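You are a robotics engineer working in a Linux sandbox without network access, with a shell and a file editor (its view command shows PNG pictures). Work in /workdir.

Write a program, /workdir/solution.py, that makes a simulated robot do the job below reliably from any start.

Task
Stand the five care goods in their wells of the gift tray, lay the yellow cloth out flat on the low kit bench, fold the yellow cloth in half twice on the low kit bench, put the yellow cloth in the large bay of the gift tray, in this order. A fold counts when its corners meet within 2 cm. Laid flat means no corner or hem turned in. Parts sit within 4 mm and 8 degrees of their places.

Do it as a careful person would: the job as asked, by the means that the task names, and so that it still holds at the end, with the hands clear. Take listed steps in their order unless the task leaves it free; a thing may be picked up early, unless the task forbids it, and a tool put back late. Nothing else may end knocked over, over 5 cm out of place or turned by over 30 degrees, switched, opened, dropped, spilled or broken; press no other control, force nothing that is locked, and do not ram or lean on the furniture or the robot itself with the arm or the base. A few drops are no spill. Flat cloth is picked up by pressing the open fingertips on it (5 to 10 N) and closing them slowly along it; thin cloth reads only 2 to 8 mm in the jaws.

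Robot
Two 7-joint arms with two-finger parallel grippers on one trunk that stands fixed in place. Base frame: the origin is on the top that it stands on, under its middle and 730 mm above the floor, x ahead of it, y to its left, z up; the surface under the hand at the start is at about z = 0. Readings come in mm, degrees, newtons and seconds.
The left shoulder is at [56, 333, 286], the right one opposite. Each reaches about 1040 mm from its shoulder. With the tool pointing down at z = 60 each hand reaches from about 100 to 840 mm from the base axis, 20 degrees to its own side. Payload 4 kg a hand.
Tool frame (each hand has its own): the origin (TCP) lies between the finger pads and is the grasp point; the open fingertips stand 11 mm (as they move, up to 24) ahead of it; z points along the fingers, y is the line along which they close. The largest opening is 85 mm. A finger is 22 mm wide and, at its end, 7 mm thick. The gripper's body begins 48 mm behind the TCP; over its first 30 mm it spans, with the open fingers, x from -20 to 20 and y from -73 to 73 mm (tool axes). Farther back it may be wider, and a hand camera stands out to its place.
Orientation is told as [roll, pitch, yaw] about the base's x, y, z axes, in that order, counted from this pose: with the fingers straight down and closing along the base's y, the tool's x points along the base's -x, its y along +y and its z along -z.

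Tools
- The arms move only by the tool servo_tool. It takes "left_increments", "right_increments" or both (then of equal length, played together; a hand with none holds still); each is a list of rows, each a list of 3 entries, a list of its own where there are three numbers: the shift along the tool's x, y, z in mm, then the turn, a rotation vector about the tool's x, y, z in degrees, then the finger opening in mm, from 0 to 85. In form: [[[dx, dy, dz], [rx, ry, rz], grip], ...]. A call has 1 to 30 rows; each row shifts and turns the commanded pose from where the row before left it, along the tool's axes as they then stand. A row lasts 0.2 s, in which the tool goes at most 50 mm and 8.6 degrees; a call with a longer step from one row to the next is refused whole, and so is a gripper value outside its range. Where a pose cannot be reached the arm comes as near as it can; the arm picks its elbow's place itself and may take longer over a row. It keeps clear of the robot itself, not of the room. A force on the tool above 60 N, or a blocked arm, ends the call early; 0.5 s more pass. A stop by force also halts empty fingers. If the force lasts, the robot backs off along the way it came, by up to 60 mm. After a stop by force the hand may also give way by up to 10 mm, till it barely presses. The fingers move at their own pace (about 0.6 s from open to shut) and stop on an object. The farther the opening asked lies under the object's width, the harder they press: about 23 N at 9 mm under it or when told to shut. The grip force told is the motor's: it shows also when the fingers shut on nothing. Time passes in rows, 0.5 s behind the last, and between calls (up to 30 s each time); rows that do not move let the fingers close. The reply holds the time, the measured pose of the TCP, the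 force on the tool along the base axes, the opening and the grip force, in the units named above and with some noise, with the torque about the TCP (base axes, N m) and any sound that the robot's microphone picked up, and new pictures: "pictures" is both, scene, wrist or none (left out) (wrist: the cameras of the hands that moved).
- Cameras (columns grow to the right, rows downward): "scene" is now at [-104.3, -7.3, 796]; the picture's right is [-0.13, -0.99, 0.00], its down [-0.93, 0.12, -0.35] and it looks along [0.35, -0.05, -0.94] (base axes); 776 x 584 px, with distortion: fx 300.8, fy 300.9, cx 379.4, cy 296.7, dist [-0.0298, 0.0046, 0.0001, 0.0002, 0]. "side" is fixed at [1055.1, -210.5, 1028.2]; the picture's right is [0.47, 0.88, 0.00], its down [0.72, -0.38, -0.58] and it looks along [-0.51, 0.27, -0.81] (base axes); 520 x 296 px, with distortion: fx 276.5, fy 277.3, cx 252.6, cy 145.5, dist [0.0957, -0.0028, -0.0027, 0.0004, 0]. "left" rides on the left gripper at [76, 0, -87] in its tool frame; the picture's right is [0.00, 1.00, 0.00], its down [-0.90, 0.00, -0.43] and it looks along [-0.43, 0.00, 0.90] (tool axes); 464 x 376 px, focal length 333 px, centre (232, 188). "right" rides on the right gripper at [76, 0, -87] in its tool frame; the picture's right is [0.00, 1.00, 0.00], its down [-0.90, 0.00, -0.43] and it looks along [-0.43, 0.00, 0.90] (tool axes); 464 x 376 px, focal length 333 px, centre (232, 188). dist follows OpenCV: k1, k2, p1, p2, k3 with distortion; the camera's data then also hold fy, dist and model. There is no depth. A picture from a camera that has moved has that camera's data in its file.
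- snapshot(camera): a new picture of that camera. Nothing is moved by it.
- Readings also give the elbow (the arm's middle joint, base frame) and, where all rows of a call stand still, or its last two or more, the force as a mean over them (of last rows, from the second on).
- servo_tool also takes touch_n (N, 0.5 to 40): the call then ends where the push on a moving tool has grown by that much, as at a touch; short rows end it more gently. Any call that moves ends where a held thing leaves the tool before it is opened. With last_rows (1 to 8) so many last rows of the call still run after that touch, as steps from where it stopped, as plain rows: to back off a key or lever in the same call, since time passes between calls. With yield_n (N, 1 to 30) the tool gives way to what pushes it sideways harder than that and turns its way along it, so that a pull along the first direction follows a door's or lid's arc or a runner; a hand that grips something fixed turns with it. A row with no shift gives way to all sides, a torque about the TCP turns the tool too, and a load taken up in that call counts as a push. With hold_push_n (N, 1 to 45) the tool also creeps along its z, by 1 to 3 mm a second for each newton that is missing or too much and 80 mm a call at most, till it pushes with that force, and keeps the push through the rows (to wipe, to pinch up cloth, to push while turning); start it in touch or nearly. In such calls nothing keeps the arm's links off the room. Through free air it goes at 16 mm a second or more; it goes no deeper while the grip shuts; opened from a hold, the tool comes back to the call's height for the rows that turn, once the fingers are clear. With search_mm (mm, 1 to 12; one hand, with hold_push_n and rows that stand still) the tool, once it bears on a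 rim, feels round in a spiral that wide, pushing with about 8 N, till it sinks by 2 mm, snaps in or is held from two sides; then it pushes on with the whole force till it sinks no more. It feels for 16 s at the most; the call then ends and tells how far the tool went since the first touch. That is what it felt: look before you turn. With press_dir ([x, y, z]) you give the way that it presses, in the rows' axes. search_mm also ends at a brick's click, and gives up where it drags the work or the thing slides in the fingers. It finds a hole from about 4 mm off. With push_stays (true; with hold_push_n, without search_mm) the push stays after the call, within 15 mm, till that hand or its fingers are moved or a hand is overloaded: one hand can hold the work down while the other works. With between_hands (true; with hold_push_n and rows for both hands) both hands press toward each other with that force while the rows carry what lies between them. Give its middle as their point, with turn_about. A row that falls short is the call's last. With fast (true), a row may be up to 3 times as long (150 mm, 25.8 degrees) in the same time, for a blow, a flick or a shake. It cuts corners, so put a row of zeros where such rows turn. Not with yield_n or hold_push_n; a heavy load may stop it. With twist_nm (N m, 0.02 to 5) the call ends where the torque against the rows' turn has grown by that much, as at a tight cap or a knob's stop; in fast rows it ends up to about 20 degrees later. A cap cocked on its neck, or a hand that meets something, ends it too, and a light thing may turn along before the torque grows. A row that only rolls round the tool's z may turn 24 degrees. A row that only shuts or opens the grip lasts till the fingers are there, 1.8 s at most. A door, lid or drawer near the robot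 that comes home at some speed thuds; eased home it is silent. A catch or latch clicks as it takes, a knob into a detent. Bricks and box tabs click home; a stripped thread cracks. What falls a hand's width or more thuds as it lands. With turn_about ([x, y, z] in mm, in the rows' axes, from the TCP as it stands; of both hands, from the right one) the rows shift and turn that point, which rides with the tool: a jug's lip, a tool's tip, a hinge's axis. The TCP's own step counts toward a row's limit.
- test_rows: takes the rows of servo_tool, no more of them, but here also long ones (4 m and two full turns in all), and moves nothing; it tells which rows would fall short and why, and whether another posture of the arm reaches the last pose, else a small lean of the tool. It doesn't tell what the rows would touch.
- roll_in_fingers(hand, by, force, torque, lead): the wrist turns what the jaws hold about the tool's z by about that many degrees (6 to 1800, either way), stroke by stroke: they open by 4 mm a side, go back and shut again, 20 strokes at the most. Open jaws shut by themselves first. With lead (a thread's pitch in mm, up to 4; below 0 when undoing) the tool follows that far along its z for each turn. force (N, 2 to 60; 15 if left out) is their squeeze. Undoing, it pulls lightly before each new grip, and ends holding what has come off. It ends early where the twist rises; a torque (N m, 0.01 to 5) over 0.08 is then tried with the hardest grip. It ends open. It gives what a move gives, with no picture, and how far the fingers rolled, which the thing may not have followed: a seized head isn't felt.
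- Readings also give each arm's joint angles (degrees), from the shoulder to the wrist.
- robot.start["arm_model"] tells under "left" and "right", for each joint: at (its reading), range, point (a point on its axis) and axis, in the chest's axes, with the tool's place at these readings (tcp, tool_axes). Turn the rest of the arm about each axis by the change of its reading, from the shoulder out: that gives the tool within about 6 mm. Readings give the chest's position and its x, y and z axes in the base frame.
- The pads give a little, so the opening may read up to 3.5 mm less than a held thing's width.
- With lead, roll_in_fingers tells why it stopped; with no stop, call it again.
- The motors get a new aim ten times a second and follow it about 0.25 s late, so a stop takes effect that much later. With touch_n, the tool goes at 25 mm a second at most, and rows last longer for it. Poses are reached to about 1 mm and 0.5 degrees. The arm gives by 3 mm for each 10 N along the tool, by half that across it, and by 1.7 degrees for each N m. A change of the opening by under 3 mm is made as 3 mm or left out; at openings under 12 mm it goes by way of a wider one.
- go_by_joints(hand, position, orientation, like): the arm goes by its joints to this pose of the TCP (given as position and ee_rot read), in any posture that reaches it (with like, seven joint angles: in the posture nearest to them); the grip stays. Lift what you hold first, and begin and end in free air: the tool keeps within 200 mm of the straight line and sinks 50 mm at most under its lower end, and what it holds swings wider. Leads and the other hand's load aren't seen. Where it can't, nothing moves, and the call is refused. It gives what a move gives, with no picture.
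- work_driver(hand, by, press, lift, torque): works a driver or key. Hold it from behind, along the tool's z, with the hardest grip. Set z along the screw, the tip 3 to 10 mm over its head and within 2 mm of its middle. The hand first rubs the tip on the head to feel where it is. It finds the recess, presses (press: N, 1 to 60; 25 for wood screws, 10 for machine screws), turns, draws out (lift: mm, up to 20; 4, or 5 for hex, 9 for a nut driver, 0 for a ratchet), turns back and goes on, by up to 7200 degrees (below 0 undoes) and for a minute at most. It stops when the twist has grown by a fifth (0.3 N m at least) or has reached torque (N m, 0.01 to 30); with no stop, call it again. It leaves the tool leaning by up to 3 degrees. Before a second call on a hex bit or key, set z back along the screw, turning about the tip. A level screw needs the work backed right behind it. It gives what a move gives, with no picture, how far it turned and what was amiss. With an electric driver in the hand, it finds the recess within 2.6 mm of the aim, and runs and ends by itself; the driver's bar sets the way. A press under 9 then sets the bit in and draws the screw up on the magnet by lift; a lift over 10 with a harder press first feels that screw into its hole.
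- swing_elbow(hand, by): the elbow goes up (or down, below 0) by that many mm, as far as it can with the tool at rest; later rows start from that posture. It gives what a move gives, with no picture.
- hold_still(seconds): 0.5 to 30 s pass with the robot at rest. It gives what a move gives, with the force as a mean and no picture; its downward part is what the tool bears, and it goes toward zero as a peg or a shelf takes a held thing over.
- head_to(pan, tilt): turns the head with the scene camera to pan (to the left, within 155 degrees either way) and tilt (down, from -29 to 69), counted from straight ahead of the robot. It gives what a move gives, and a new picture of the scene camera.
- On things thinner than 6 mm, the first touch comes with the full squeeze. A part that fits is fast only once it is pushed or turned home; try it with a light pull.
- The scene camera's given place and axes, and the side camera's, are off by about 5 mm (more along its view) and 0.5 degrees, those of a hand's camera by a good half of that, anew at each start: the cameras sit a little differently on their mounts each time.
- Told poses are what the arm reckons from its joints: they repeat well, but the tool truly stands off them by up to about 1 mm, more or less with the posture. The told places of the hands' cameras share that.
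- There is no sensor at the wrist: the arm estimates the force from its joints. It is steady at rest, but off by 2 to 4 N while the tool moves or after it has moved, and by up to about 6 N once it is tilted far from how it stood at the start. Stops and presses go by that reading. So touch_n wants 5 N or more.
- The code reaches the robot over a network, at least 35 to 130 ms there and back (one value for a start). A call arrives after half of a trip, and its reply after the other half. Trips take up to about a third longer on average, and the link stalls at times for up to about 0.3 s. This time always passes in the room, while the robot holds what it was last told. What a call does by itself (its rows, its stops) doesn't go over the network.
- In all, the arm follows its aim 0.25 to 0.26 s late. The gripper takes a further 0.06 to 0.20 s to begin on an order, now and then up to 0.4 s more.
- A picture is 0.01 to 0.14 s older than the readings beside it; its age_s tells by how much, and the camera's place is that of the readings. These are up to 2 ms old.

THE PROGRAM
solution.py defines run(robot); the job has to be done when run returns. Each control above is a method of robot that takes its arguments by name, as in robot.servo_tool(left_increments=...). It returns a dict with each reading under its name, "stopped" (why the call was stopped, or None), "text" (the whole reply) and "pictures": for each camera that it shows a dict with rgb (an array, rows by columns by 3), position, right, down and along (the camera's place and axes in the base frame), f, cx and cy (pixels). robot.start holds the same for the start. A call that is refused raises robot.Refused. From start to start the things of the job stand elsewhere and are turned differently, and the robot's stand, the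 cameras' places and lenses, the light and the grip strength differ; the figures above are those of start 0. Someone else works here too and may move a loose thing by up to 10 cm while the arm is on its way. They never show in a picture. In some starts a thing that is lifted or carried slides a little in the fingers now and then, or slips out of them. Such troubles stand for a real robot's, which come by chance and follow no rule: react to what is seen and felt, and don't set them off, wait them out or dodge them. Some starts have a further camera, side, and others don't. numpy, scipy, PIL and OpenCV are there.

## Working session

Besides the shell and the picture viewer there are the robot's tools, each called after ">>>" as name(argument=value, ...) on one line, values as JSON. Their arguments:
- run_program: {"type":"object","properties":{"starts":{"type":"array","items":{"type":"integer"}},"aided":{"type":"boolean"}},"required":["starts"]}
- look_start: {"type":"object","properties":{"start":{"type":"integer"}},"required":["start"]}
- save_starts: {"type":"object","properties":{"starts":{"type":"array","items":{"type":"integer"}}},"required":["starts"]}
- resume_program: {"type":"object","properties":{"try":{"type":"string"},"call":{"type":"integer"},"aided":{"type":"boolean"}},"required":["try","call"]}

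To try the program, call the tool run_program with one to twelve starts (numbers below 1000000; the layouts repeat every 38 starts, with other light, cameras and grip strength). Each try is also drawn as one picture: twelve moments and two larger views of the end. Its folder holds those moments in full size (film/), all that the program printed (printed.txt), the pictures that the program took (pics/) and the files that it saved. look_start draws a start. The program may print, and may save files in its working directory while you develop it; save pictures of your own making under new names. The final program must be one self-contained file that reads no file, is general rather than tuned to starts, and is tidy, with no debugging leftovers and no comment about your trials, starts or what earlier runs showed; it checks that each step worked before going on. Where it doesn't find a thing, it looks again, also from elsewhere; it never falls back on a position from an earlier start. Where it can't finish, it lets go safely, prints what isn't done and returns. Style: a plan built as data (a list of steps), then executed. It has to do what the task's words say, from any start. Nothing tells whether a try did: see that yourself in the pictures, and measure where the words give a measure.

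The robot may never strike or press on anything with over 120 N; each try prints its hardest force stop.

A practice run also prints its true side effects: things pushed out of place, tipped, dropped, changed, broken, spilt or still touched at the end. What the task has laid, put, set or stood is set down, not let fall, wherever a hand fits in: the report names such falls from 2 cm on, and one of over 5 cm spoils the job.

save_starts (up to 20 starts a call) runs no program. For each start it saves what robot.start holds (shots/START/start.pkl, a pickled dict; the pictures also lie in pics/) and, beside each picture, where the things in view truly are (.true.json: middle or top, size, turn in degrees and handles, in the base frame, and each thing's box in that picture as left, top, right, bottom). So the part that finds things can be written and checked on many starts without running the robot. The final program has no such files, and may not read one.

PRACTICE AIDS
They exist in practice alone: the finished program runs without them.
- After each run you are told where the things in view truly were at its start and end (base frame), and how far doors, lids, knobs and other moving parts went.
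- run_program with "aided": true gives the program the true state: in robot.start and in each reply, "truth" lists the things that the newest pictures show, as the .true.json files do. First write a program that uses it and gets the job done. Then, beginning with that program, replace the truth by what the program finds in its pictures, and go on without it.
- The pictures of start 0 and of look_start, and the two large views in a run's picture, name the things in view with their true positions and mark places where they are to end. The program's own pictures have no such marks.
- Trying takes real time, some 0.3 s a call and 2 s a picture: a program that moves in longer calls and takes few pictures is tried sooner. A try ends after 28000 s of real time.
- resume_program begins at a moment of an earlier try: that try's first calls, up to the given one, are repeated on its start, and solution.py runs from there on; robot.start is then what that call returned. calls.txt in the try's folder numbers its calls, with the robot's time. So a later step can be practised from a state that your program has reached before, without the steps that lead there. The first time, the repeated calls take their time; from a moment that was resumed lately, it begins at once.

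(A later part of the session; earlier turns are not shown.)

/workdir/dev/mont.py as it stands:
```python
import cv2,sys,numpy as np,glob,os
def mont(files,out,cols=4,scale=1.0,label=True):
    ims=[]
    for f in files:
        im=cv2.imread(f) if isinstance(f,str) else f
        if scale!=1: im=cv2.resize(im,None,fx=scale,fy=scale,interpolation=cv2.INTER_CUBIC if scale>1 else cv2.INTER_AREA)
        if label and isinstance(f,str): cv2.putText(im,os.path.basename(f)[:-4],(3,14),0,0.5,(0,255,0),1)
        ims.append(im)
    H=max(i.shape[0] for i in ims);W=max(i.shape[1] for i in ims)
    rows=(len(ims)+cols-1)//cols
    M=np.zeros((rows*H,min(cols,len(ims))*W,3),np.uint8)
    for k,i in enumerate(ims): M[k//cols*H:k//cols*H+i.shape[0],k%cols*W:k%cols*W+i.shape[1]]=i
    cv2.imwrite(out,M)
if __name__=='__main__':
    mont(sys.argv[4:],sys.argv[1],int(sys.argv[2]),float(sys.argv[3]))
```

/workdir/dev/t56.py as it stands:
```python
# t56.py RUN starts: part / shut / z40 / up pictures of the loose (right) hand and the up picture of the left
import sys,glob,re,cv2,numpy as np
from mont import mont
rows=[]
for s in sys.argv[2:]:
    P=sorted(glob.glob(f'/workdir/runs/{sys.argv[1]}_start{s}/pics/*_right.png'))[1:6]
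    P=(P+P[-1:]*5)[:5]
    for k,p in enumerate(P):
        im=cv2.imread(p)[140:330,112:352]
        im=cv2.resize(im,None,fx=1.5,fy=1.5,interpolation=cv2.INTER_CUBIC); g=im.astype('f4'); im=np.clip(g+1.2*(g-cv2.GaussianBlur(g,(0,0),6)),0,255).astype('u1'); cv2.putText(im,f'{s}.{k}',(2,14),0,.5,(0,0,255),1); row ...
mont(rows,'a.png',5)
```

>>> run_program(starts=[0,12,8,37,25,27,36,17,30,22,14,7], aided=true)

```text
start 0: the program ran to its end; ended at 468 s after 171 calls; force stops 0; side effects: none; picture: runs/038_start0/film.png
truly, at the start (base frame, mm): tin of table wax middle [458.0, 497.0, 22.0], turned 179.0 degrees; small oil bottle middle [564.0, 493.0, 17.0], turned -140.0 degrees; turned wax dauber middle [375.0, 619.0, 36.0], turned 57.0 degrees; blue filler stick middle [345.0, 651.0, 33.0], turned -49.0 degrees; red rubbing block middle [421.0, 690.0, 24.0], turned -90.0 degrees; yellow cloth middle [648.0, 372.0, 18.0], its own corners [[719.0, 419.0, 1.0], [616.0, 445.0, 1.0], [555.0, 298.0, 1.0], [738.0, 358.0, 5.0]], 29% lying open; low kit bench top [304.0, 92.0, 0.0], turned -135.0 degrees; large bay of the gift tray top [297.0, 396.0, 6.0], turned -135.0 degrees; care goods board middle [426.0, 592.0, 10.0], turned -136.0 degrees; gift tray middle [322.0, 371.0, 13.0], turned -135.0 degrees
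truly, at the end (base frame, mm): tin of table wax middle [458.0, 497.0, 22.0], turned 179.0 degrees; small oil bottle middle [564.0, 493.0, 17.0], turned -140.0 degrees; turned wax dauber middle [375.0, 619.0, 36.0], turned 57.0 degrees; blue filler stick middle [345.0, 651.0, 33.0], turned -49.0 degrees; red rubbing block middle [421.0, 690.0, 24.0], turned -90.0 degrees; yellow cloth middle [296.0, 393.0, 10.0], its own corners [[278.0, 296.0, 14.0], [279.0, 298.0, 14.0], [315.0, 290.0, 7.0], [270.0, 324.0, 7.0]], 28% lying open; low kit bench top [304.0, 92.0, 0.0], turned -135.0 degrees; large bay of the gift tray top [297.0, 396.0, 6.0], turned -135.0 degrees; gift tray middle [322.0, 371.0, 13.0], turned -135.0 degrees; care goods board middle [426.0, 592.0, 10.0], turned -136.0 degrees; rough oak board middle [42.0, -651.0, 61.0], turned 45.0 degrees
L102 A6 B30 P56!

start 12: the program ran to its end; ended at 405 s after 149 calls; force stops 0; side effects: none; picture: runs/038_start12/film.png
truly, at the start (base frame, mm): tin of table wax middle [432.0, 716.0, 19.0], turned -56.0 degrees; small oil bottle middle [610.0, 517.0, 17.0], turned 52.0 degrees; turned wax dauber middle [476.0, 548.0, 36.0], turned 41.0 degrees; blue filler stick middle [361.0, 605.0, 33.0], turned -56.0 degrees; red rubbing block middle [487.0, 647.0, 24.0], turned 53.0 degrees; yellow cloth middle [653.0, 378.0, 21.0], its own corners [[686.0, 463.0, 1.0], [594.0, 410.0, 1.0], [607.0, 312.0, 4.0], [775.0, 390.0, 4.0]], 28% lying open; low kit bench top [304.0, 92.0, 0.0], turned -135.0 degrees; large bay of the gift tray top [297.0, 396.0, 6.0], turned -135.0 degrees; care goods board middle [437.0, 580.0, 10.0], turned -131.0 degrees; gift tray middle [322.0, 371.0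, 13.0], turned -135.0 degrees
truly, at the end (base frame, mm): tin of table wax middle [432.0, 716.0, 19.0], turned -56.0 degrees; small oil bottle middle [610.0, 517.0, 17.0], turned 52.0 degrees; turned wax dauber middle [476.0, 548.0, 36.0], turned 41.0 degrees; blue filler stick middle [361.0, 605.0, 33.0], turned -56.0 degrees; red rubbing block middle [487.0, 647.0, 24.0], turned 53.0 degrees; yellow cloth middle [296.0, 394.0, 12.0], its own corners [[258.0, 330.0, 7.0], [293.0, 299.0, 7.0], [306.0, 294.0, 7.0], [270.0, 337.0, 7.0]], 25% lying open; low kit bench top [304.0, 92.0, 0.0], turned -135.0 degrees; large bay of the gift tray top [297.0, 396.0, 6.0], turned -135.0 degrees; gift tray middle [322.0, 371.0, 13.0], turned -135.0 degrees; care goods board middle [437.0, 580.0, 10.0], turned -131.0 degrees; rough oak board middle [42.0, -651.0, 61.0], turned 45.0 degrees
L110 A6 B25 P60

start 8: the program ran to its end; ended at 466 s after 169 calls; force stops 0; side effects: none; picture: runs/038_start8/film.png
truly, at the start (base frame, mm): tin of table wax middle [482.0, 532.0, 22.0], turned -146.0 degrees; small oil bottle middle [382.0, 530.0, 51.0], turned 75.0 degrees; turned wax dauber middle [368.0, 645.0, 36.0], turned -80.0 degrees; blue filler stick middle [575.0, 571.0, 8.0], turned 46.0 degrees; red rubbing block middle [468.0, 694.0, 21.0], turned -79.0 degrees; yellow cloth middle [688.0, 380.0, 17.0], its own corners [[747.0, 449.0, 1.0], [637.0, 427.0, 1.0], [683.0, 343.0, 40.0], [764.0, 339.0, 1.0]], 29% lying open; low kit bench top [304.0, 92.0, 0.0], turned -135.0 degrees; large bay of the gift tray top [297.0, 396.0, 6.0], turned -135.0 degrees; care goods board middle [429.0, 594.0, 10.0], turned -132.0 degrees; gift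 tray middle [322.0, 371.0, 13.0], turned -135.0 degrees
truly, at the end (base frame, mm): tin of table wax middle [482.0, 532.0, 22.0], turned -146.0 degrees; small oil bottle middle [382.0, 530.0, 51.0], turned 75.0 degrees; turned wax dauber middle [368.0, 645.0, 36.0], turned -80.0 degrees; blue filler stick middle [575.0, 571.0, 8.0], turned 46.0 degrees; red rubbing block middle [468.0, 694.0, 21.0], turned -79.0 degrees; yellow cloth middle [298.0, 396.0, 9.0], its own corners [[301.0, 297.0, 7.0], [288.0, 298.0, 10.0], [300.0, 298.0, 9.0], [293.0, 303.0, 7.0]], 26% lying open; low kit bench top [304.0, 92.0, 0.0], turned -135.0 degrees; large bay of the gift tray top [297.0, 396.0, 6.0], turned -135.0 degrees; gift tray middle [322.0, 371.0, 13.0], turned -135.0 degrees; care goods board middle [429.0, 594.0, 10.0], turned -132.0 degrees; rough oak board middle [42.0, -651.0, 61.0], turned 45.0 degrees
L257 A12 B38 P13

start 37: the program ran to its end; ended at 377 s after 144 calls; force stops 0; side effects: none; picture: runs/038_start37/film.png
truly, at the start (base frame, mm): tin of table wax middle [432.0, 492.0, 22.0], turned -139.0 degrees; small oil bottle middle [456.0, 593.0, 51.0], turned 39.0 degrees; turned wax dauber middle [362.0, 642.0, 36.0], turned 179.0 degrees; blue filler stick middle [508.0, 659.0, 24.0], turned 13.0 degrees; red rubbing block middle [526.0, 506.0, 21.0], turned -96.0 degrees; yellow cloth middle [644.0, 404.0, 15.0], its own corners [[708.0, 464.0, 4.0], [596.0, 466.0, 1.0], [607.0, 391.0, 37.0], [762.0, 391.0, 4.0]], 28% lying open; low kit bench top [304.0, 92.0, 0.0], turned -135.0 degrees; large bay of the gift tray top [297.0, 396.0, 6.0], turned -135.0 degrees; care goods board middle [426.0, 572.0, 10.0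], turned -139.0 degrees; gift tray middle [322.0, 371.0, 13.0], turned -135.0 degrees
truly, at the end (base frame, mm): tin of table wax middle [432.0, 492.0, 22.0], turned -139.0 degrees; small oil bottle middle [456.0, 593.0, 51.0], turned 39.0 degrees; turned wax dauber middle [362.0, 642.0, 36.0], turned 179.0 degrees; blue filler stick middle [508.0, 659.0, 24.0], turned 13.0 degrees; red rubbing block middle [526.0, 506.0, 21.0], turned -96.0 degrees; yellow cloth middle [399.0, -34.0, 2.0], its own corners [[526.0, -137.0, 1.0], [242.0, -59.0, 1.0], [238.0, -64.0, 1.0], [513.0, -142.0, 3.0]], 52% lying open; low kit bench top [304.0, 92.0, 0.0], turned -135.0 degrees; large bay of the gift tray top [297.0, 396.0, 6.0], turned -135.0 degrees; rough oak board middle [42.0, -651.0, 61.0], turned 45.0 degrees; gift tray middle [322.0, 371.0, 13.0], turned -135.0 degrees
L149 A8 B297!

start 25: the program ran to its end; ended at 379 s after 147 calls; force stops 0; side effects: none; picture: runs/038_start25/film.png
truly, at the start (base frame, mm): tin of table wax middle [475.0, 505.0, 22.0], turned -94.0 degrees; small oil bottle middle [468.0, 621.0, 51.0], turned 78.0 degrees; turned wax dauber middle [343.0, 611.0, 36.0], turned -62.0 degrees; blue filler stick middle [390.0, 477.0, 20.0], turned -80.0 degrees; red rubbing block middle [391.0, 687.0, 20.0], turned 81.0 degrees; yellow cloth middle [647.0, 441.0, 18.0], its own corners [[737.0, 504.0, 4.0], [605.0, 481.0, 1.0], [588.0, 437.0, 26.0], [730.0, 386.0, 5.0]], 23% lying open; low kit bench top [304.0, 92.0, 0.0], turned -135.0 degrees; large bay of the gift tray top [297.0, 396.0, 6.0], turned -135.0 degrees; care goods board middle [445.0, 576.0, 10.0], turned -139.0 degrees; gift tray middle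 [322.0, 371.0, 13.0], turned -135.0 degrees
truly, at the end (base frame, mm): tin of table wax middle [475.0, 505.0, 22.0], turned -94.0 degrees; small oil bottle middle [468.0, 621.0, 51.0], turned 78.0 degrees; turned wax dauber middle [343.0, 611.0, 36.0], turned -62.0 degrees; blue filler stick middle [390.0, 477.0, 20.0], turned -80.0 degrees; red rubbing block middle [391.0, 687.0, 20.0], turned 81.0 degrees; yellow cloth middle [398.0, -36.0, 1.0], its own corners [[524.0, -140.0, 1.0], [241.0, -67.0, 1.0], [238.0, -72.0, 3.0], [527.0, -138.0, 3.0]], 52% lying open; low kit bench top [304.0, 92.0, 0.0], turned -135.0 degrees; large bay of the gift tray top [297.0, 396.0, 6.0], turned -135.0 degrees; rough oak board middle [42.0, -651.0, 61.0], turned 45.0 degrees; gift tray middle [322.0, 371.0, 13.0], turned -135.0 degrees
L154 A5 B296!

start 27: the program ran to its end; ended at 454 s after 167 calls; force stops 0; side effects: none; picture: runs/038_start27/film.png
truly, at the start (base frame, mm): tin of table wax middle [529.0, 521.0, 22.0], turned -87.0 degrees; small oil bottle middle [528.0, 631.0, 51.0], turned -2.0 degrees; turned wax dauber middle [417.0, 602.0, 36.0], turned -83.0 degrees; blue filler stick middle [435.0, 446.0, 24.0], turned 33.0 degrees; red rubbing block middle [339.0, 589.0, 22.0], turned -144.0 degrees; yellow cloth middle [635.0, 387.0, 16.0], its own corners [[717.0, 461.0, 2.0], [594.0, 429.0, 1.0], [609.0, 365.0, 39.0], [749.0, 369.0, 4.0]], 32% lying open; low kit bench top [304.0, 92.0, 0.0], turned -135.0 degrees; large bay of the gift tray top [297.0, 396.0, 6.0], turned -135.0 degrees; care goods board middle [467.0, 579.0, 10.0], turned -127.0 degrees; gift tray middle [322.0, 371.0, 13.0], turned -135.0 degrees
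truly, at the end (base frame, mm): tin of table wax middle [529.0, 521.0, 22.0], turned -87.0 degrees; small oil bottle middle [528.0, 631.0, 51.0], turned -2.0 degrees; turned wax dauber middle [417.0, 602.0, 36.0], turned -83.0 degrees; blue filler stick middle [435.0, 446.0, 24.0], turned 33.0 degrees; red rubbing block middle [339.0, 589.0, 22.0], turned -144.0 degrees; yellow cloth middle [296.0, 397.0, 11.0], its own corners [[252.0, 344.0, 7.0], [277.0, 305.0, 7.0], [299.0, 299.0, 7.0], [271.0, 323.0, 7.0]], 26% lying open; low kit bench top [304.0, 92.0, 0.0], turned -135.0 degrees; large bay of the gift tray top [297.0, 396.0, 6.0], turned -135.0 degrees; gift tray middle [322.0, 371.0, 13.0], turned -135.0 degrees; care goods board middle [467.0, 579.0, 10.0], turned -127.0 degrees; rough oak board middle [42.0, -651.0, 61.0], turned 45.0 degrees
L162 A3 B23 P65!

start 36: the program ran to its end; ended at 472 s after 173 calls; force stops 0; side effects: none; picture: runs/038_start36/film.png
truly, at the start (base frame, mm): tin of table wax middle [478.0, 473.0, 22.0], turned -58.0 degrees; small oil bottle middle [530.0, 584.0, 51.0], turned 105.0 degrees; turned wax dauber middle [476.0, 742.0, 14.0], turned -47.0 degrees; blue filler stick middle [411.0, 620.0, 33.0], turned 8.0 degrees; red rubbing block middle [501.0, 658.0, 20.0], turned -28.0 degrees; yellow cloth middle [676.0, 370.0, 16.0], its own corners [[749.0, 432.0, 15.0], [631.0, 427.0, 1.0], [630.0, 357.0, 42.0], [788.0, 354.0, 5.0]], 26% lying open; low kit bench top [304.0, 92.0, 0.0], turned -135.0 degrees; large bay of the gift tray top [297.0, 396.0, 6.0], turned -135.0 degrees; care goods board middle [443.0, 567.0, 10.0], turned -133.0 degrees; gift tray middle [322.0, 371.0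, 13.0], turned -135.0 degrees
truly, at the end (base frame, mm): tin of table wax middle [478.0, 473.0, 22.0], turned -58.0 degrees; small oil bottle middle [530.0, 584.0, 51.0], turned 105.0 degrees; turned wax dauber middle [476.0, 742.0, 14.0], turned -47.0 degrees; blue filler stick middle [411.0, 620.0, 33.0], turned 8.0 degrees; red rubbing block middle [501.0, 658.0, 20.0], turned -28.0 degrees; yellow cloth middle [302.0, 397.0, 9.0], its own corners [[295.0, 299.0, 7.0], [291.0, 299.0, 8.0], [308.0, 296.0, 7.0], [297.0, 306.0, 7.0]], 27% lying open; low kit bench top [304.0, 92.0, 0.0], turned -135.0 degrees; large bay of the gift tray top [297.0, 396.0, 6.0], turned -135.0 degrees; gift tray middle [322.0, 371.0, 13.0], turned -135.0 degrees; care goods board middle [443.0, 567.0, 10.0], turned -133.0 degrees; rough oak board middle [42.0, -651.0, 61.0], turned 45.0 degrees
L167 A7 B20 P17

start 17: the program ran to its end; ended at 276 s after 103 calls; force stops 0; side effects: none; picture: runs/038_start17/film.png
truly, at the start (base frame, mm): tin of table wax middle [409.0, 514.0, 22.0], turned 29.0 degrees; small oil bottle middle [583.0, 581.0, 42.0], turned 27.0 degrees; turned wax dauber middle [505.0, 413.0, 14.0], turned 48.0 degrees; blue filler stick middle [464.0, 598.0, 33.0], turned -136.0 degrees; red rubbing block middle [542.0, 646.0, 13.0], turned 23.0 degrees; yellow cloth middle [634.0, 384.0, 16.0], its own corners [[715.0, 446.0, 1.0], [596.0, 433.0, 1.0], [519.0, 257.0, 1.0], [715.0, 322.0, 2.0]], 37% lying open; low kit bench top [304.0, 92.0, 0.0], turned -135.0 degrees; large bay of the gift tray top [297.0, 396.0, 6.0], turned -135.0 degrees; gift tray middle [322.0, 371.0, 13.0], turned -135.0 degrees; care goods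 board middle [437.0, 578.0, 10.0], turned -136.0 degrees
truly, at the end (base frame, mm): tin of table wax middle [409.0, 514.0, 22.0], turned 29.0 degrees; small oil bottle middle [583.0, 581.0, 42.0], turned 27.0 degrees; turned wax dauber middle [505.0, 413.0, 14.0], turned 48.0 degrees; blue filler stick middle [464.0, 598.0, 33.0], turned -136.0 degrees; red rubbing block middle [542.0, 646.0, 13.0], turned 23.0 degrees; yellow cloth middle [395.0, -37.0, 7.0], its own corners [[294.0, -55.0, 4.0], [296.0, -63.0, 5.0], [330.0, -118.0, 1.0], [343.0, -116.0, 1.0]], 29% lying open; low kit bench top [304.0, 92.0, 0.0], turned -135.0 degrees; large bay of the gift tray top [297.0, 396.0, 6.0], turned -135.0 degrees; rough oak board middle [42.0, -651.0, 61.0], turned 45.0 degrees; banding parts board middle [361.0, -134.0, -214.0], turned -135.0 degrees; oak pressure bar middle [424.0, -198.0, -205.0], turned -135.0 degrees; gift tray middle [322.0, 371.0, 13.0], turned -135.0 degrees
L162 A9 B78!

start 30: the program ran to its end; ended at 433 s after 164 calls; force stops 0; side effects: none; picture: runs/038_start30/film.png
truly, at the start (base frame, mm): tin of table wax middle [452.0, 464.0, 22.0], turned 153.0 degrees; small oil bottle middle [571.0, 590.0, 42.0], turned -30.0 degrees; turned wax dauber middle [392.0, 604.0, 36.0], turned -70.0 degrees; blue filler stick middle [494.0, 670.0, 24.0], turned 117.0 degrees; red rubbing block middle [296.0, 617.0, 13.0], turned -17.0 degrees; yellow cloth middle [667.0, 394.0, 18.0], its own corners [[714.0, 469.0, 1.0], [629.0, 400.0, 1.0], [611.0, 295.0, 1.0], [769.0, 431.0, 3.0]], 31% lying open; low kit bench top [304.0, 92.0, 0.0], turned -135.0 degrees; large bay of the gift tray top [297.0, 396.0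, 6.0], turned -135.0 degrees; care goods board middle [435.0, 570.0, 10.0], turned -134.0 degrees; gift tray middle [322.0, 371.0, 13.0], turned -135.0 degrees
truly, at the end (base frame, mm): tin of table wax middle [452.0, 464.0, 22.0], turned 153.0 degrees; small oil bottle middle [571.0, 590.0, 42.0], turned -30.0 degrees; turned wax dauber middle [392.0, 604.0, 36.0], turned -70.0 degrees; blue filler stick middle [494.0, 670.0, 24.0], turned 117.0 degrees; red rubbing block middle [296.0, 617.0, 13.0], turned -17.0 degrees; yellow cloth middle [304.0, 401.0, 13.0], its own corners [[268.0, 339.0, 7.0], [314.0, 304.0, 7.0], [327.0, 302.0, 7.0], [265.0, 350.0, 7.0]], 25% lying open; low kit bench top [304.0, 92.0, 0.0], turned -135.0 degrees; large bay of the gift tray top [297.0, 396.0, 6.0], turned -135.0 degrees; gift tray middle [322.0, 371.0, 13.0], turned -135.0 degrees; care goods board middle [435.0, 570.0, 10.0], turned -134.0 degrees; rough oak board middle [42.0, -651.0, 61.0], turned 45.0 degrees
L155 A6 B14 P78

start 22: the program ran to its end; ended at 356 s after 128 calls; force stops 0; side effects: none; picture: runs/038_start22/film.png
truly, at the start (base frame, mm): tin of table wax middle [482.0, 480.0, 19.0], turned 155.0 degrees; small oil bottle middle [604.0, 614.0, 17.0], turned -63.0 degrees; turned wax dauber middle [430.0, 684.0, 36.0], turned -168.0 degrees; blue filler stick middle [478.0, 585.0, 33.0], turned -44.0 degrees; red rubbing block middle [384.0, 508.0, 21.0], turned 57.0 degrees; yellow cloth middle [647.0, 413.0, 16.0], its own corners [[700.0, 495.0, 1.0], [602.0, 433.0, 1.0], [579.0, 312.0, 1.0], [767.0, 420.0, 2.0]], 32% lying open; low kit bench top [304.0, 92.0, 0.0], turned -135.0 degrees; large bay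 of the gift tray top [297.0, 396.0, 6.0], turned -135.0 degrees; care goods board middle [447.0, 589.0, 10.0], turned -150.0 degrees; gift tray middle [322.0, 371.0, 13.0], turned -135.0 degrees
truly, at the end (base frame, mm): tin of table wax middle [482.0, 480.0, 19.0], turned 155.0 degrees; small oil bottle middle [604.0, 614.0, 17.0], turned -63.0 degrees; turned wax dauber middle [430.0, 684.0, 36.0], turned -168.0 degrees; blue filler stick middle [478.0, 585.0, 33.0], turned -44.0 degrees; red rubbing block middle [384.0, 508.0, 21.0], turned 57.0 degrees; yellow cloth middle [299.0, 394.0, 12.0], its own corners [[291.0, 296.0, 7.0], [289.0, 298.0, 8.0], [314.0, 294.0, 7.0], [294.0, 304.0, 7.0]], 26% lying open; low kit bench top [304.0, 92.0, 0.0], turned -135.0 degrees; large bay of the gift tray top [297.0, 396.0, 6.0], turned -135.0 degrees; gift tray middle [322.0, 371.0, 13.0], turned -135.0 degrees; care goods board middle [447.0, 589.0, 10.0], turned -150.0 degrees; rough oak board middle [42.0, -651.0, 61.0], turned 45.0 degrees
L154 A4 B13 P25

start 14: the program ran to its end; ended at 409 s after 148 calls; force stops 0; side effects: none; picture: runs/038_start14/film.png
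truly, at the start (base frame, mm): tin of table wax middle [557.0, 553.0, 22.0], turned -173.0 degrees; small oil bottle middle [480.0, 637.0, 51.0], turned 32.0 degrees; turned wax dauber middle [366.0, 563.0, 36.0], turned 142.0 degrees; blue filler stick middle [399.0, 597.0, 33.0], turned 3.0 degrees; red rubbing block middle [434.0, 700.0, 21.0], turned -158.0 degrees; yellow cloth middle [623.0, 375.0, 15.0], its own corners [[701.0, 450.0, 3.0], [584.0, 419.0, 1.0], [522.0, 288.0, 1.0], [747.0, 353.0, 3.0]], 35% lying open; low kit bench top [304.0, 92.0, 0.0], turned -135.0 degrees; large bay of the gift tray top [297.0, 396.0, 6.0], turned -135.0 degrees; care goods board middle [448.0, 566.0, 10.0], turned -142.0 degrees; gift tray middle [322.0, 371.0, 13.0], turned -135.0 degrees
truly, at the end (base frame, mm): tin of table wax middle [557.0, 553.0, 22.0], turned -173.0 degrees; small oil bottle middle [480.0, 637.0, 51.0], turned 32.0 degrees; turned wax dauber middle [366.0, 563.0, 36.0], turned 142.0 degrees; blue filler stick middle [399.0, 597.0, 33.0], turned 3.0 degrees; red rubbing block middle [434.0, 700.0, 21.0], turned -158.0 degrees; yellow cloth middle [301.0, 397.0, 9.0], its own corners [[299.0, 295.0, 8.0], [290.0, 302.0, 9.0], [303.0, 298.0, 9.0], [308.0, 301.0, 7.0]], 26% lying open; low kit bench top [304.0, 92.0, 0.0], turned -135.0 degrees; large bay of the gift tray top [297.0, 396.0, 6.0], turned -135.0 degrees; gift tray middle [322.0, 371.0, 13.0], turned -135.0 degrees; care goods board middle [448.0, 566.0, 10.0], turned -142.0 degrees; rough oak board middle [42.0, -651.0, 61.0], turned 45.0 degrees
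L107 A5 B24 P18

start 7: the program ran to its end; ended at 418 s after 165 calls; force stops 0; side effects: none; picture: runs/038_start7/film.png
truly, at the start (base frame, mm): tin of table wax middle [357.0, 659.0, 20.0], turned 68.0 degrees; small oil bottle middle [588.0, 504.0, 17.0], turned -141.0 degrees; turned wax dauber middle [374.0, 563.0, 36.0], turned -74.0 degrees; blue filler stick middle [428.0, 607.0, 33.0], turned -12.0 degrees; red rubbing block middle [403.0, 728.0, 13.0], turned -44.0 degrees; yellow cloth middle [640.0, 371.0, 17.0], its own corners [[696.0, 443.0, 1.0], [586.0, 406.0, 1.0], [573.0, 276.0, 1.0], [741.0, 364.0, 2.0]], 30% lying open; low kit bench top [304.0, 92.0, 0.0], turned -135.0 degrees; large bay of the gift tray top [297.0, 396.0, 6.0], turned -135.0 degrees; care goods board middle [436.0, 585.0, 10.0], turned -141.0 degrees; gift tray middle [322.0, 371.0, 13.0], turned -135.0 degrees
truly, at the end (base frame, mm): tin of table wax middle [357.0, 659.0, 20.0], turned 68.0 degrees; small oil bottle middle [588.0, 504.0, 17.0], turned -141.0 degrees; turned wax dauber middle [374.0, 563.0, 36.0], turned -74.0 degrees; blue filler stick middle [428.0, 607.0, 33.0], turned -12.0 degrees; red rubbing block middle [403.0, 728.0, 13.0], turned -44.0 degrees; yellow cloth middle [395.0, -37.0, 2.0], its own corners [[524.0, -142.0, 1.0], [237.0, -70.0, 1.0], [237.0, -69.0, 1.0], [504.0, -144.0, 1.0]], 51% lying open; low kit bench top [304.0, 92.0, 0.0], turned -135.0 degrees; large bay of the gift tray top [297.0, 396.0, 6.0], turned -135.0 degrees; rough oak board middle [42.0, -651.0, 61.0], turned 45.0 degrees; gift tray middle [322.0, 371.0, 13.0], turned -135.0 degrees
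L200 A6 B296!
```

```bash
cd /workdir/dev; export OMP_NUM_THREADS=1; for s in 0 25 30 12 27 22 8 36 14 37 17 7; do echo == $s $(head -1 ../runs/038_start$s/log.txt); grep "graze\|^> shut\|^> laid\|MISSED" ../runs/038_start$s/log.txt | cut -c1-110 | head -9;  grep -A30 "STEP fold_again True" ../runs/038_start$s/log.txt | grep "  up\|MISS" | cut -c1-110; done; sed -i 's/^    P=(P+P\[-1:\]\*5)\[:5\]/    P=(P+P[-1:]*5)[:5]/' t56.py; cat > t59.py <<'E'
# t59.py RUN starts: pressed / part / shut pictures of the loose (right) hand, first try
import sys,glob,re,cv2,numpy as np
from mont import mont
rows=[]
for s in sys.argv[2:]:
    P=sorted(glob.glob(f'/workdir/runs/{sys.argv[1]}_start{s}/pics/*_right.png'))[1:4]
    for k,p in enumerate(P):
        im=cv2.imread(p)[170:270,152:312]
        im=cv2.resize(im,None,fx=2,fy=2,interpolation=cv2.INTER_CUBIC); g=im.astype('f4'); im=np.clip(g+1.2*(g-cv2.GaussianBlur(g,(0,0),6)),0,255).astype('u1'); cv2.putText(im,f'{s}.{k}',(2,14),0,.5,(0,0,255),1); rows.append(im)
mont(rows,'a.png',6)
E
python3 t59.py 038 0 25 30 12 27 22 8 36 14 37 17 7
```

```text
== 0 V 13 1.0
  graze 23.3 [2.6, -0.5, -0.4, 0.7] 12.7
  graze 24.1 [2.2, -0.2, 0.0, -0.1] 12.7
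> shut [[511,-128,1],[253,-64,1],[254,-71,1],[507,-125,7]] 0.4 [2.0, 2.4]
  MISSED t187/483 |r [384, -93, 28] [0, -3, 77] F[2, 0, -1] w2.0 g23 |l [410, 29, 44] [0, -3, -103] F[-2, 0, 1
  graze 23.3 [2.3, -1.0, -1.0, -0.8] 12.7
  graze 24.2 [2.2, -0.7, -0.6, -0.6] 12.7
> shut [[502,-131,1],[253,-60,1],[260,-76,1],[481,-129,6]] 0.4 [3.6, 3.2]
> laid [[329,-126,1],[330,-123,2],[346,-141,1],[357,-115,1]] 0.3 [3.6, 3.2]
  MISSED t330/1043 |l [466, -52, 68] [-12, 0, -87] F[-2, -1, 0] w0.0 g19 stopped in row 3 (left hand): the hel
  MISSED t330/1043 |l [466, -52, 68] [-12, 0, -87] F[-2, -1, 0] w0.0 g19 stopped in row 3 (left hand): the hel
  MISSED t366/1119 |l [463, -53, 70] [-12, 0, -87] F[-2, 1, 1] w0.0 g17 stopped in row 3 (left hand): the held
== 25 V 13 1.0
  graze 23.2 [2.5, -0.9, -0.9, -0.9] 12.9
  graze 23.7 [2.5, -0.8, -0.6, 0.2] 12.9
> shut [[513,-131,1],[252,-63,1],[251,-69,3],[513,-130,3]] 0.5 [1.9, 3.0]
  MISSED t248/736 |r [383, -91, 27] [0, -3, 76] F[-1, 0, 0] w1.9 g24 |l [412, 32, 43] [0, -3, -103] F[-1, 0, -
  graze 23.3 [2.3, -0.8, -0.8, 0.2] 12.6
  graze 24.1 [2.3, -0.8, -0.7, -0.2] 12.6
> shut [[513,-132,1],[257,-70,1],[256,-76,3],[513,-131,3]] 0.5 [1.9, 4.1]
  MISSED t334/1045 |r [390, -85, 27] [0, -3, 78] F[-1, 1, 0] w1.9 g24 |l [412, 30, 44] [0, -3, -102] F[-1, 1, 
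== 30 V 13 1.0
  graze 23.3 [2.4, -0.9, -0.9, -0.9] 11.5
  graze 24.0 [2.8, -0.4, 0.2, 0.1] 11.5
> shut [[510,-133,1],[253,-61,1],[251,-68,1],[507,-133,4]] 0.5 [1.9, 3.0]
  MISSED t247/758 |r [383, -94, 28] [0, -4, 76] F[0, 1, 1] w1.9 g28 |l [413, 29, 44] [0, -3, -104] F[2, 1, -1]
  graze 23.1 [2.5, -0.8, -0.8, -0.6] 11.1
  graze 24.3 [2.3, -0.3, -0.3, 0.0] 11.5
> shut [[500,-134,1],[251,-60,1],[248,-65,2],[491,-133,4]] 0.4 [4.1, 2.2]
> laid [[328,-120,1],[328,-117,2],[327,-125,2],[339,-126,1]] 0.3 [3.7, 2.2]
  up t384/1231 |l [211, 310, 269] [-38, 0, -45] F[1, 1, -2] w4.1 g4 
== 12 V 17 1.0
  graze 23.3 [2.1, -0.8, -0.7, 0.5] 16.1
  graze 24.0 [2.3, -0.6, -0.7, 0.5] 14.7
> shut [[513,-132,1],[256,-64,1],[254,-68,1],[503,-130,6]] 0.4 [2.1, 2.3]
  MISSED t199/521 |r [385, -93, 28] [0, -3, 76] F[0, 0, 2] w2.1 g29 |l [411, 28, 43] [0, -3, -103] F[-1, 1, 1]
  graze 23.1 [2.6, -0.9, -0.6, 0.0] 16.3
  graze 24.0 [2.5, -0.8, -0.8, 0.2] 16.1
> shut [[510,-131,1],[260,-68,1],[255,-72,1],[493,-130,5]] 0.4 [3.2, 2.3]
> laid [[328,-124,1],[330,-118,2],[330,-128,2],[351,-132,1]] 0.3 [3.2, 2.3]
  up t343/1047 |l [211, 310, 268] [-38, 0, -45] F[-1, 0, 2] w3.7 g2 
== 27 V 17 1.0
  graze 22.8 [2.4, -1.0, -0.9, -0.9] 15.2
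  graze 23.8 [2.6, -0.6, 0.5, -0.4] 14.8
> shut [[512,-133,1],[253,-57,1],[253,-64,2],[510,-133,3]] 0.5 [2.0, 2.0]
  MISSED t247/650 |r [384, -90, 27] [0, -3, 75] F[-2, -2, 3] w2.0 g33 |l [416, 32, 42] [0, -3, -105] F[1, 0, 0
  graze 22.5 [2.7, -0.9, -0.6, 0.5] 16.4
  graze 24.1 [2.5, -0.9, -0.6, -0.7] 15.9
> shut [[512,-133,1],[260,-61,1],[261,-68,2],[513,-131,3]] 0.4 [6.0, 3.6]
> laid [[333,-127,2],[333,-121,4],[342,-138,1],[342,-115,1]] 0.2 [3.2, 3.6]
  up t394/1228 |l [211, 310, 269] [-38, 0, -45] F[0, -1, -1] w2.4 g5 
== 22 V 17 1.0
  graze 23.2 [2.7, -1.3, -0.1, 0.0] 16.0
  graze 23.8 [2.1, 0.3, 0.0, 0.0] 15.2
> shut [[508,-132,1],[256,-68,1],[253,-71,2],[504,-128,2]] 0.4 [3.5, 2.3]
> laid [[334,-121,1],[330,-116,1],[329,-124,1],[340,-122,1]] 0.2 [3.1, 2.3]
  up t295/839 |l [212, 311, 268] [-38, 0, -45] F[-1, 0, -2] w2.3 g33 
== 8 V 13 2.0
  graze 23.0 [2.8, -1.9, 0.1, 0.2] 13.3
  graze 24.4 [2.2, -1.3, 0.4, 0.5] 13.3
> shut [[500,-133,1],[249,-59,1],[253,-59,2],[501,-132,12]] 0.4 [4.4, 3.6]
> laid [[331,-116,5],[327,-115,5],[330,-115,7],[363,-103,1]] 0.2 [4.0, 3.6]
  up t406/1260 |l [213, 310, 271] [-38, 0, -45] F[1, -2, 1] w2.9 g24 
== 36 V 13 2.0
  MISSED t93/178 |r [303, -165, 69] [0, 0, 86] F[1, 1, 0] w0.0 g23 |l [488, -163, 69] [0, 0, -93] F[-1, 2, -4]
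  graze 22.8 [2.6, -1.7, -0.6, 0.3] 12.5
  graze 23.9 [2.4, 0.5, 0.6, -0.6] 12.5
> shut [[513,-133,1],[255,-65,1],[255,-70,1],[509,-134,8]] 0.5 [1.9, 3.2]
  MISSED t268/702 |r [386, -93, 28] [0, -3, 77] F[1, 2, 2] w1.9 g28 |l [416, 29, 43] [0, -3, -104] F[-2, 2, -2
  graze 22.9 [2.5, -1.8, -0.3, -0.6] 11.5
  graze 24.0 [2.6, -1.1, 0.2, 0.3] 12.0
> shut [[511,-132,1],[259,-72,1],[266,-83,1],[507,-132,8]] 0.4 [3.2, 2.9]
> laid [[334,-123,2],[329,-125,2],[344,-139,1],[344,-126,1]] 0.3 [3.2, 2.9]
  up t412/1224 |l [213, 312, 270] [-38, 0, -45] F[-2, 0, -2] w2.9 g28 
== 14 V 13 2.0
  graze 22.7 [2.8, -1.8, 0.0, -0.1] 12.3
  graze 24.0 [2.5, -0.6, 0.1, -0.1] 12.3
> shut [[514,-129,1],[256,-63,1],[255,-70,1],[509,-128,4]] 0.4 [2.1, 2.9]
  MISSED t203/528 |r [386, -92, 28] [0, -3, 77] F[-1, 1, 0] w2.1 g36 |l [412, 31, 44] [0, -3, -103] F[-1, 0, 0
  graze 22.9 [2.5, -1.9, 0.3, 0.3] 11.6
  graze 24.2 [2.2, -1.6, -0.5, 0.1] 12.7
> shut [[510,-129,1],[260,-70,1],[257,-74,1],[495,-129,4]] 0.4 [3.6, 2.9]
> laid [[328,-121,1],[329,-114,2],[328,-122,2],[348,-129,1]] 0.3 [3.6, 2.9]
  up t349/1040 |l [213, 310, 271] [-38, 0, -45] F[-2, -1, 2] w2.5 g36 
== 37 V 17 2.0
  graze 23.1 [2.4, -0.7, 0.3, 0.0] 16.8
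  graze 23.8 [2.5, -1.8, -0.3, 0.9] 14.7
> shut [[513,-129,1],[256,-65,1],[256,-75,1],[505,-132,4]] 0.4 [2.1, 2.1]
  MISSED t248/705 |r [388, -92, 31] [0, -3, 76] F[-1, 0, 1] w2.1 g39 |l [414, 31, 44] [0, -3, -104] F[0, 2, -1
  graze 23.0 [2.6, -1.8, -0.2, -0.2] 14.5
  graze 23.9 [2.4, -1.7, -0.6, 0.2] 16.8
> shut [[509,-127,1],[257,-59,1],[253,-65,1],[498,-131,3]] 0.4 [10.1, 2.1]
  MISSED t325/941 |r [386, -83, 28] [0, -3, 74] F[0, -1, -1] w10.1 g38 |l [417, 33, 44] [0, -3, -106] F[0, 1, 
== 17 V 17 2.0
  graze 23.0 [2.4, -1.8, -1.3, -0.3] 16.3
  graze 24.0 [2.3, -1.7, -1.4, 0.0] 16.3
> shut [[512,-133,1],[256,-63,1],[253,-67,2],[487,-132,6]] 0.4 [2.4, 2.4]
> laid [[294,-55,5],[296,-62,5],[330,-118,1],[343,-116,1]] 0.3 [2.0, 2.4]
== 7 V 17 2.0
  graze 23.3 [2.4, -1.8, -0.5, 0.5] 17.2
  graze 23.9 [2.5, -1.0, 0.3, 0.1] 15.9
> shut [[507,-129,1],[254,-65,1],[253,-63,1],[492,-132,1]] 0.4 [10.4, 2.4]
  MISSED t292/761 |r [382, -92, 28] [0, -3, 75] F[1, 0, 1] w10.4 g36 |l [414, 31, 43] [0, -3, -106] F[1, 0, 0]
  graze 23.1 [2.7, -1.8, 0.1, 0.2] 14.8
  graze 24.0 [2.4, -1.1, 0.1, 0.1] 17.2
> shut [[504,-133,1],[253,-68,1],[254,-70,1],[487,-135,1]] 0.4 [7.2, 2.4]
  MISSED t373/987 |r [381, -83, 29] [0, -4, 74] F[-1, 2, 4] w7.2 g30 |l [413, 31, 43] [0, -3, -106] F[2, 0, -2
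```

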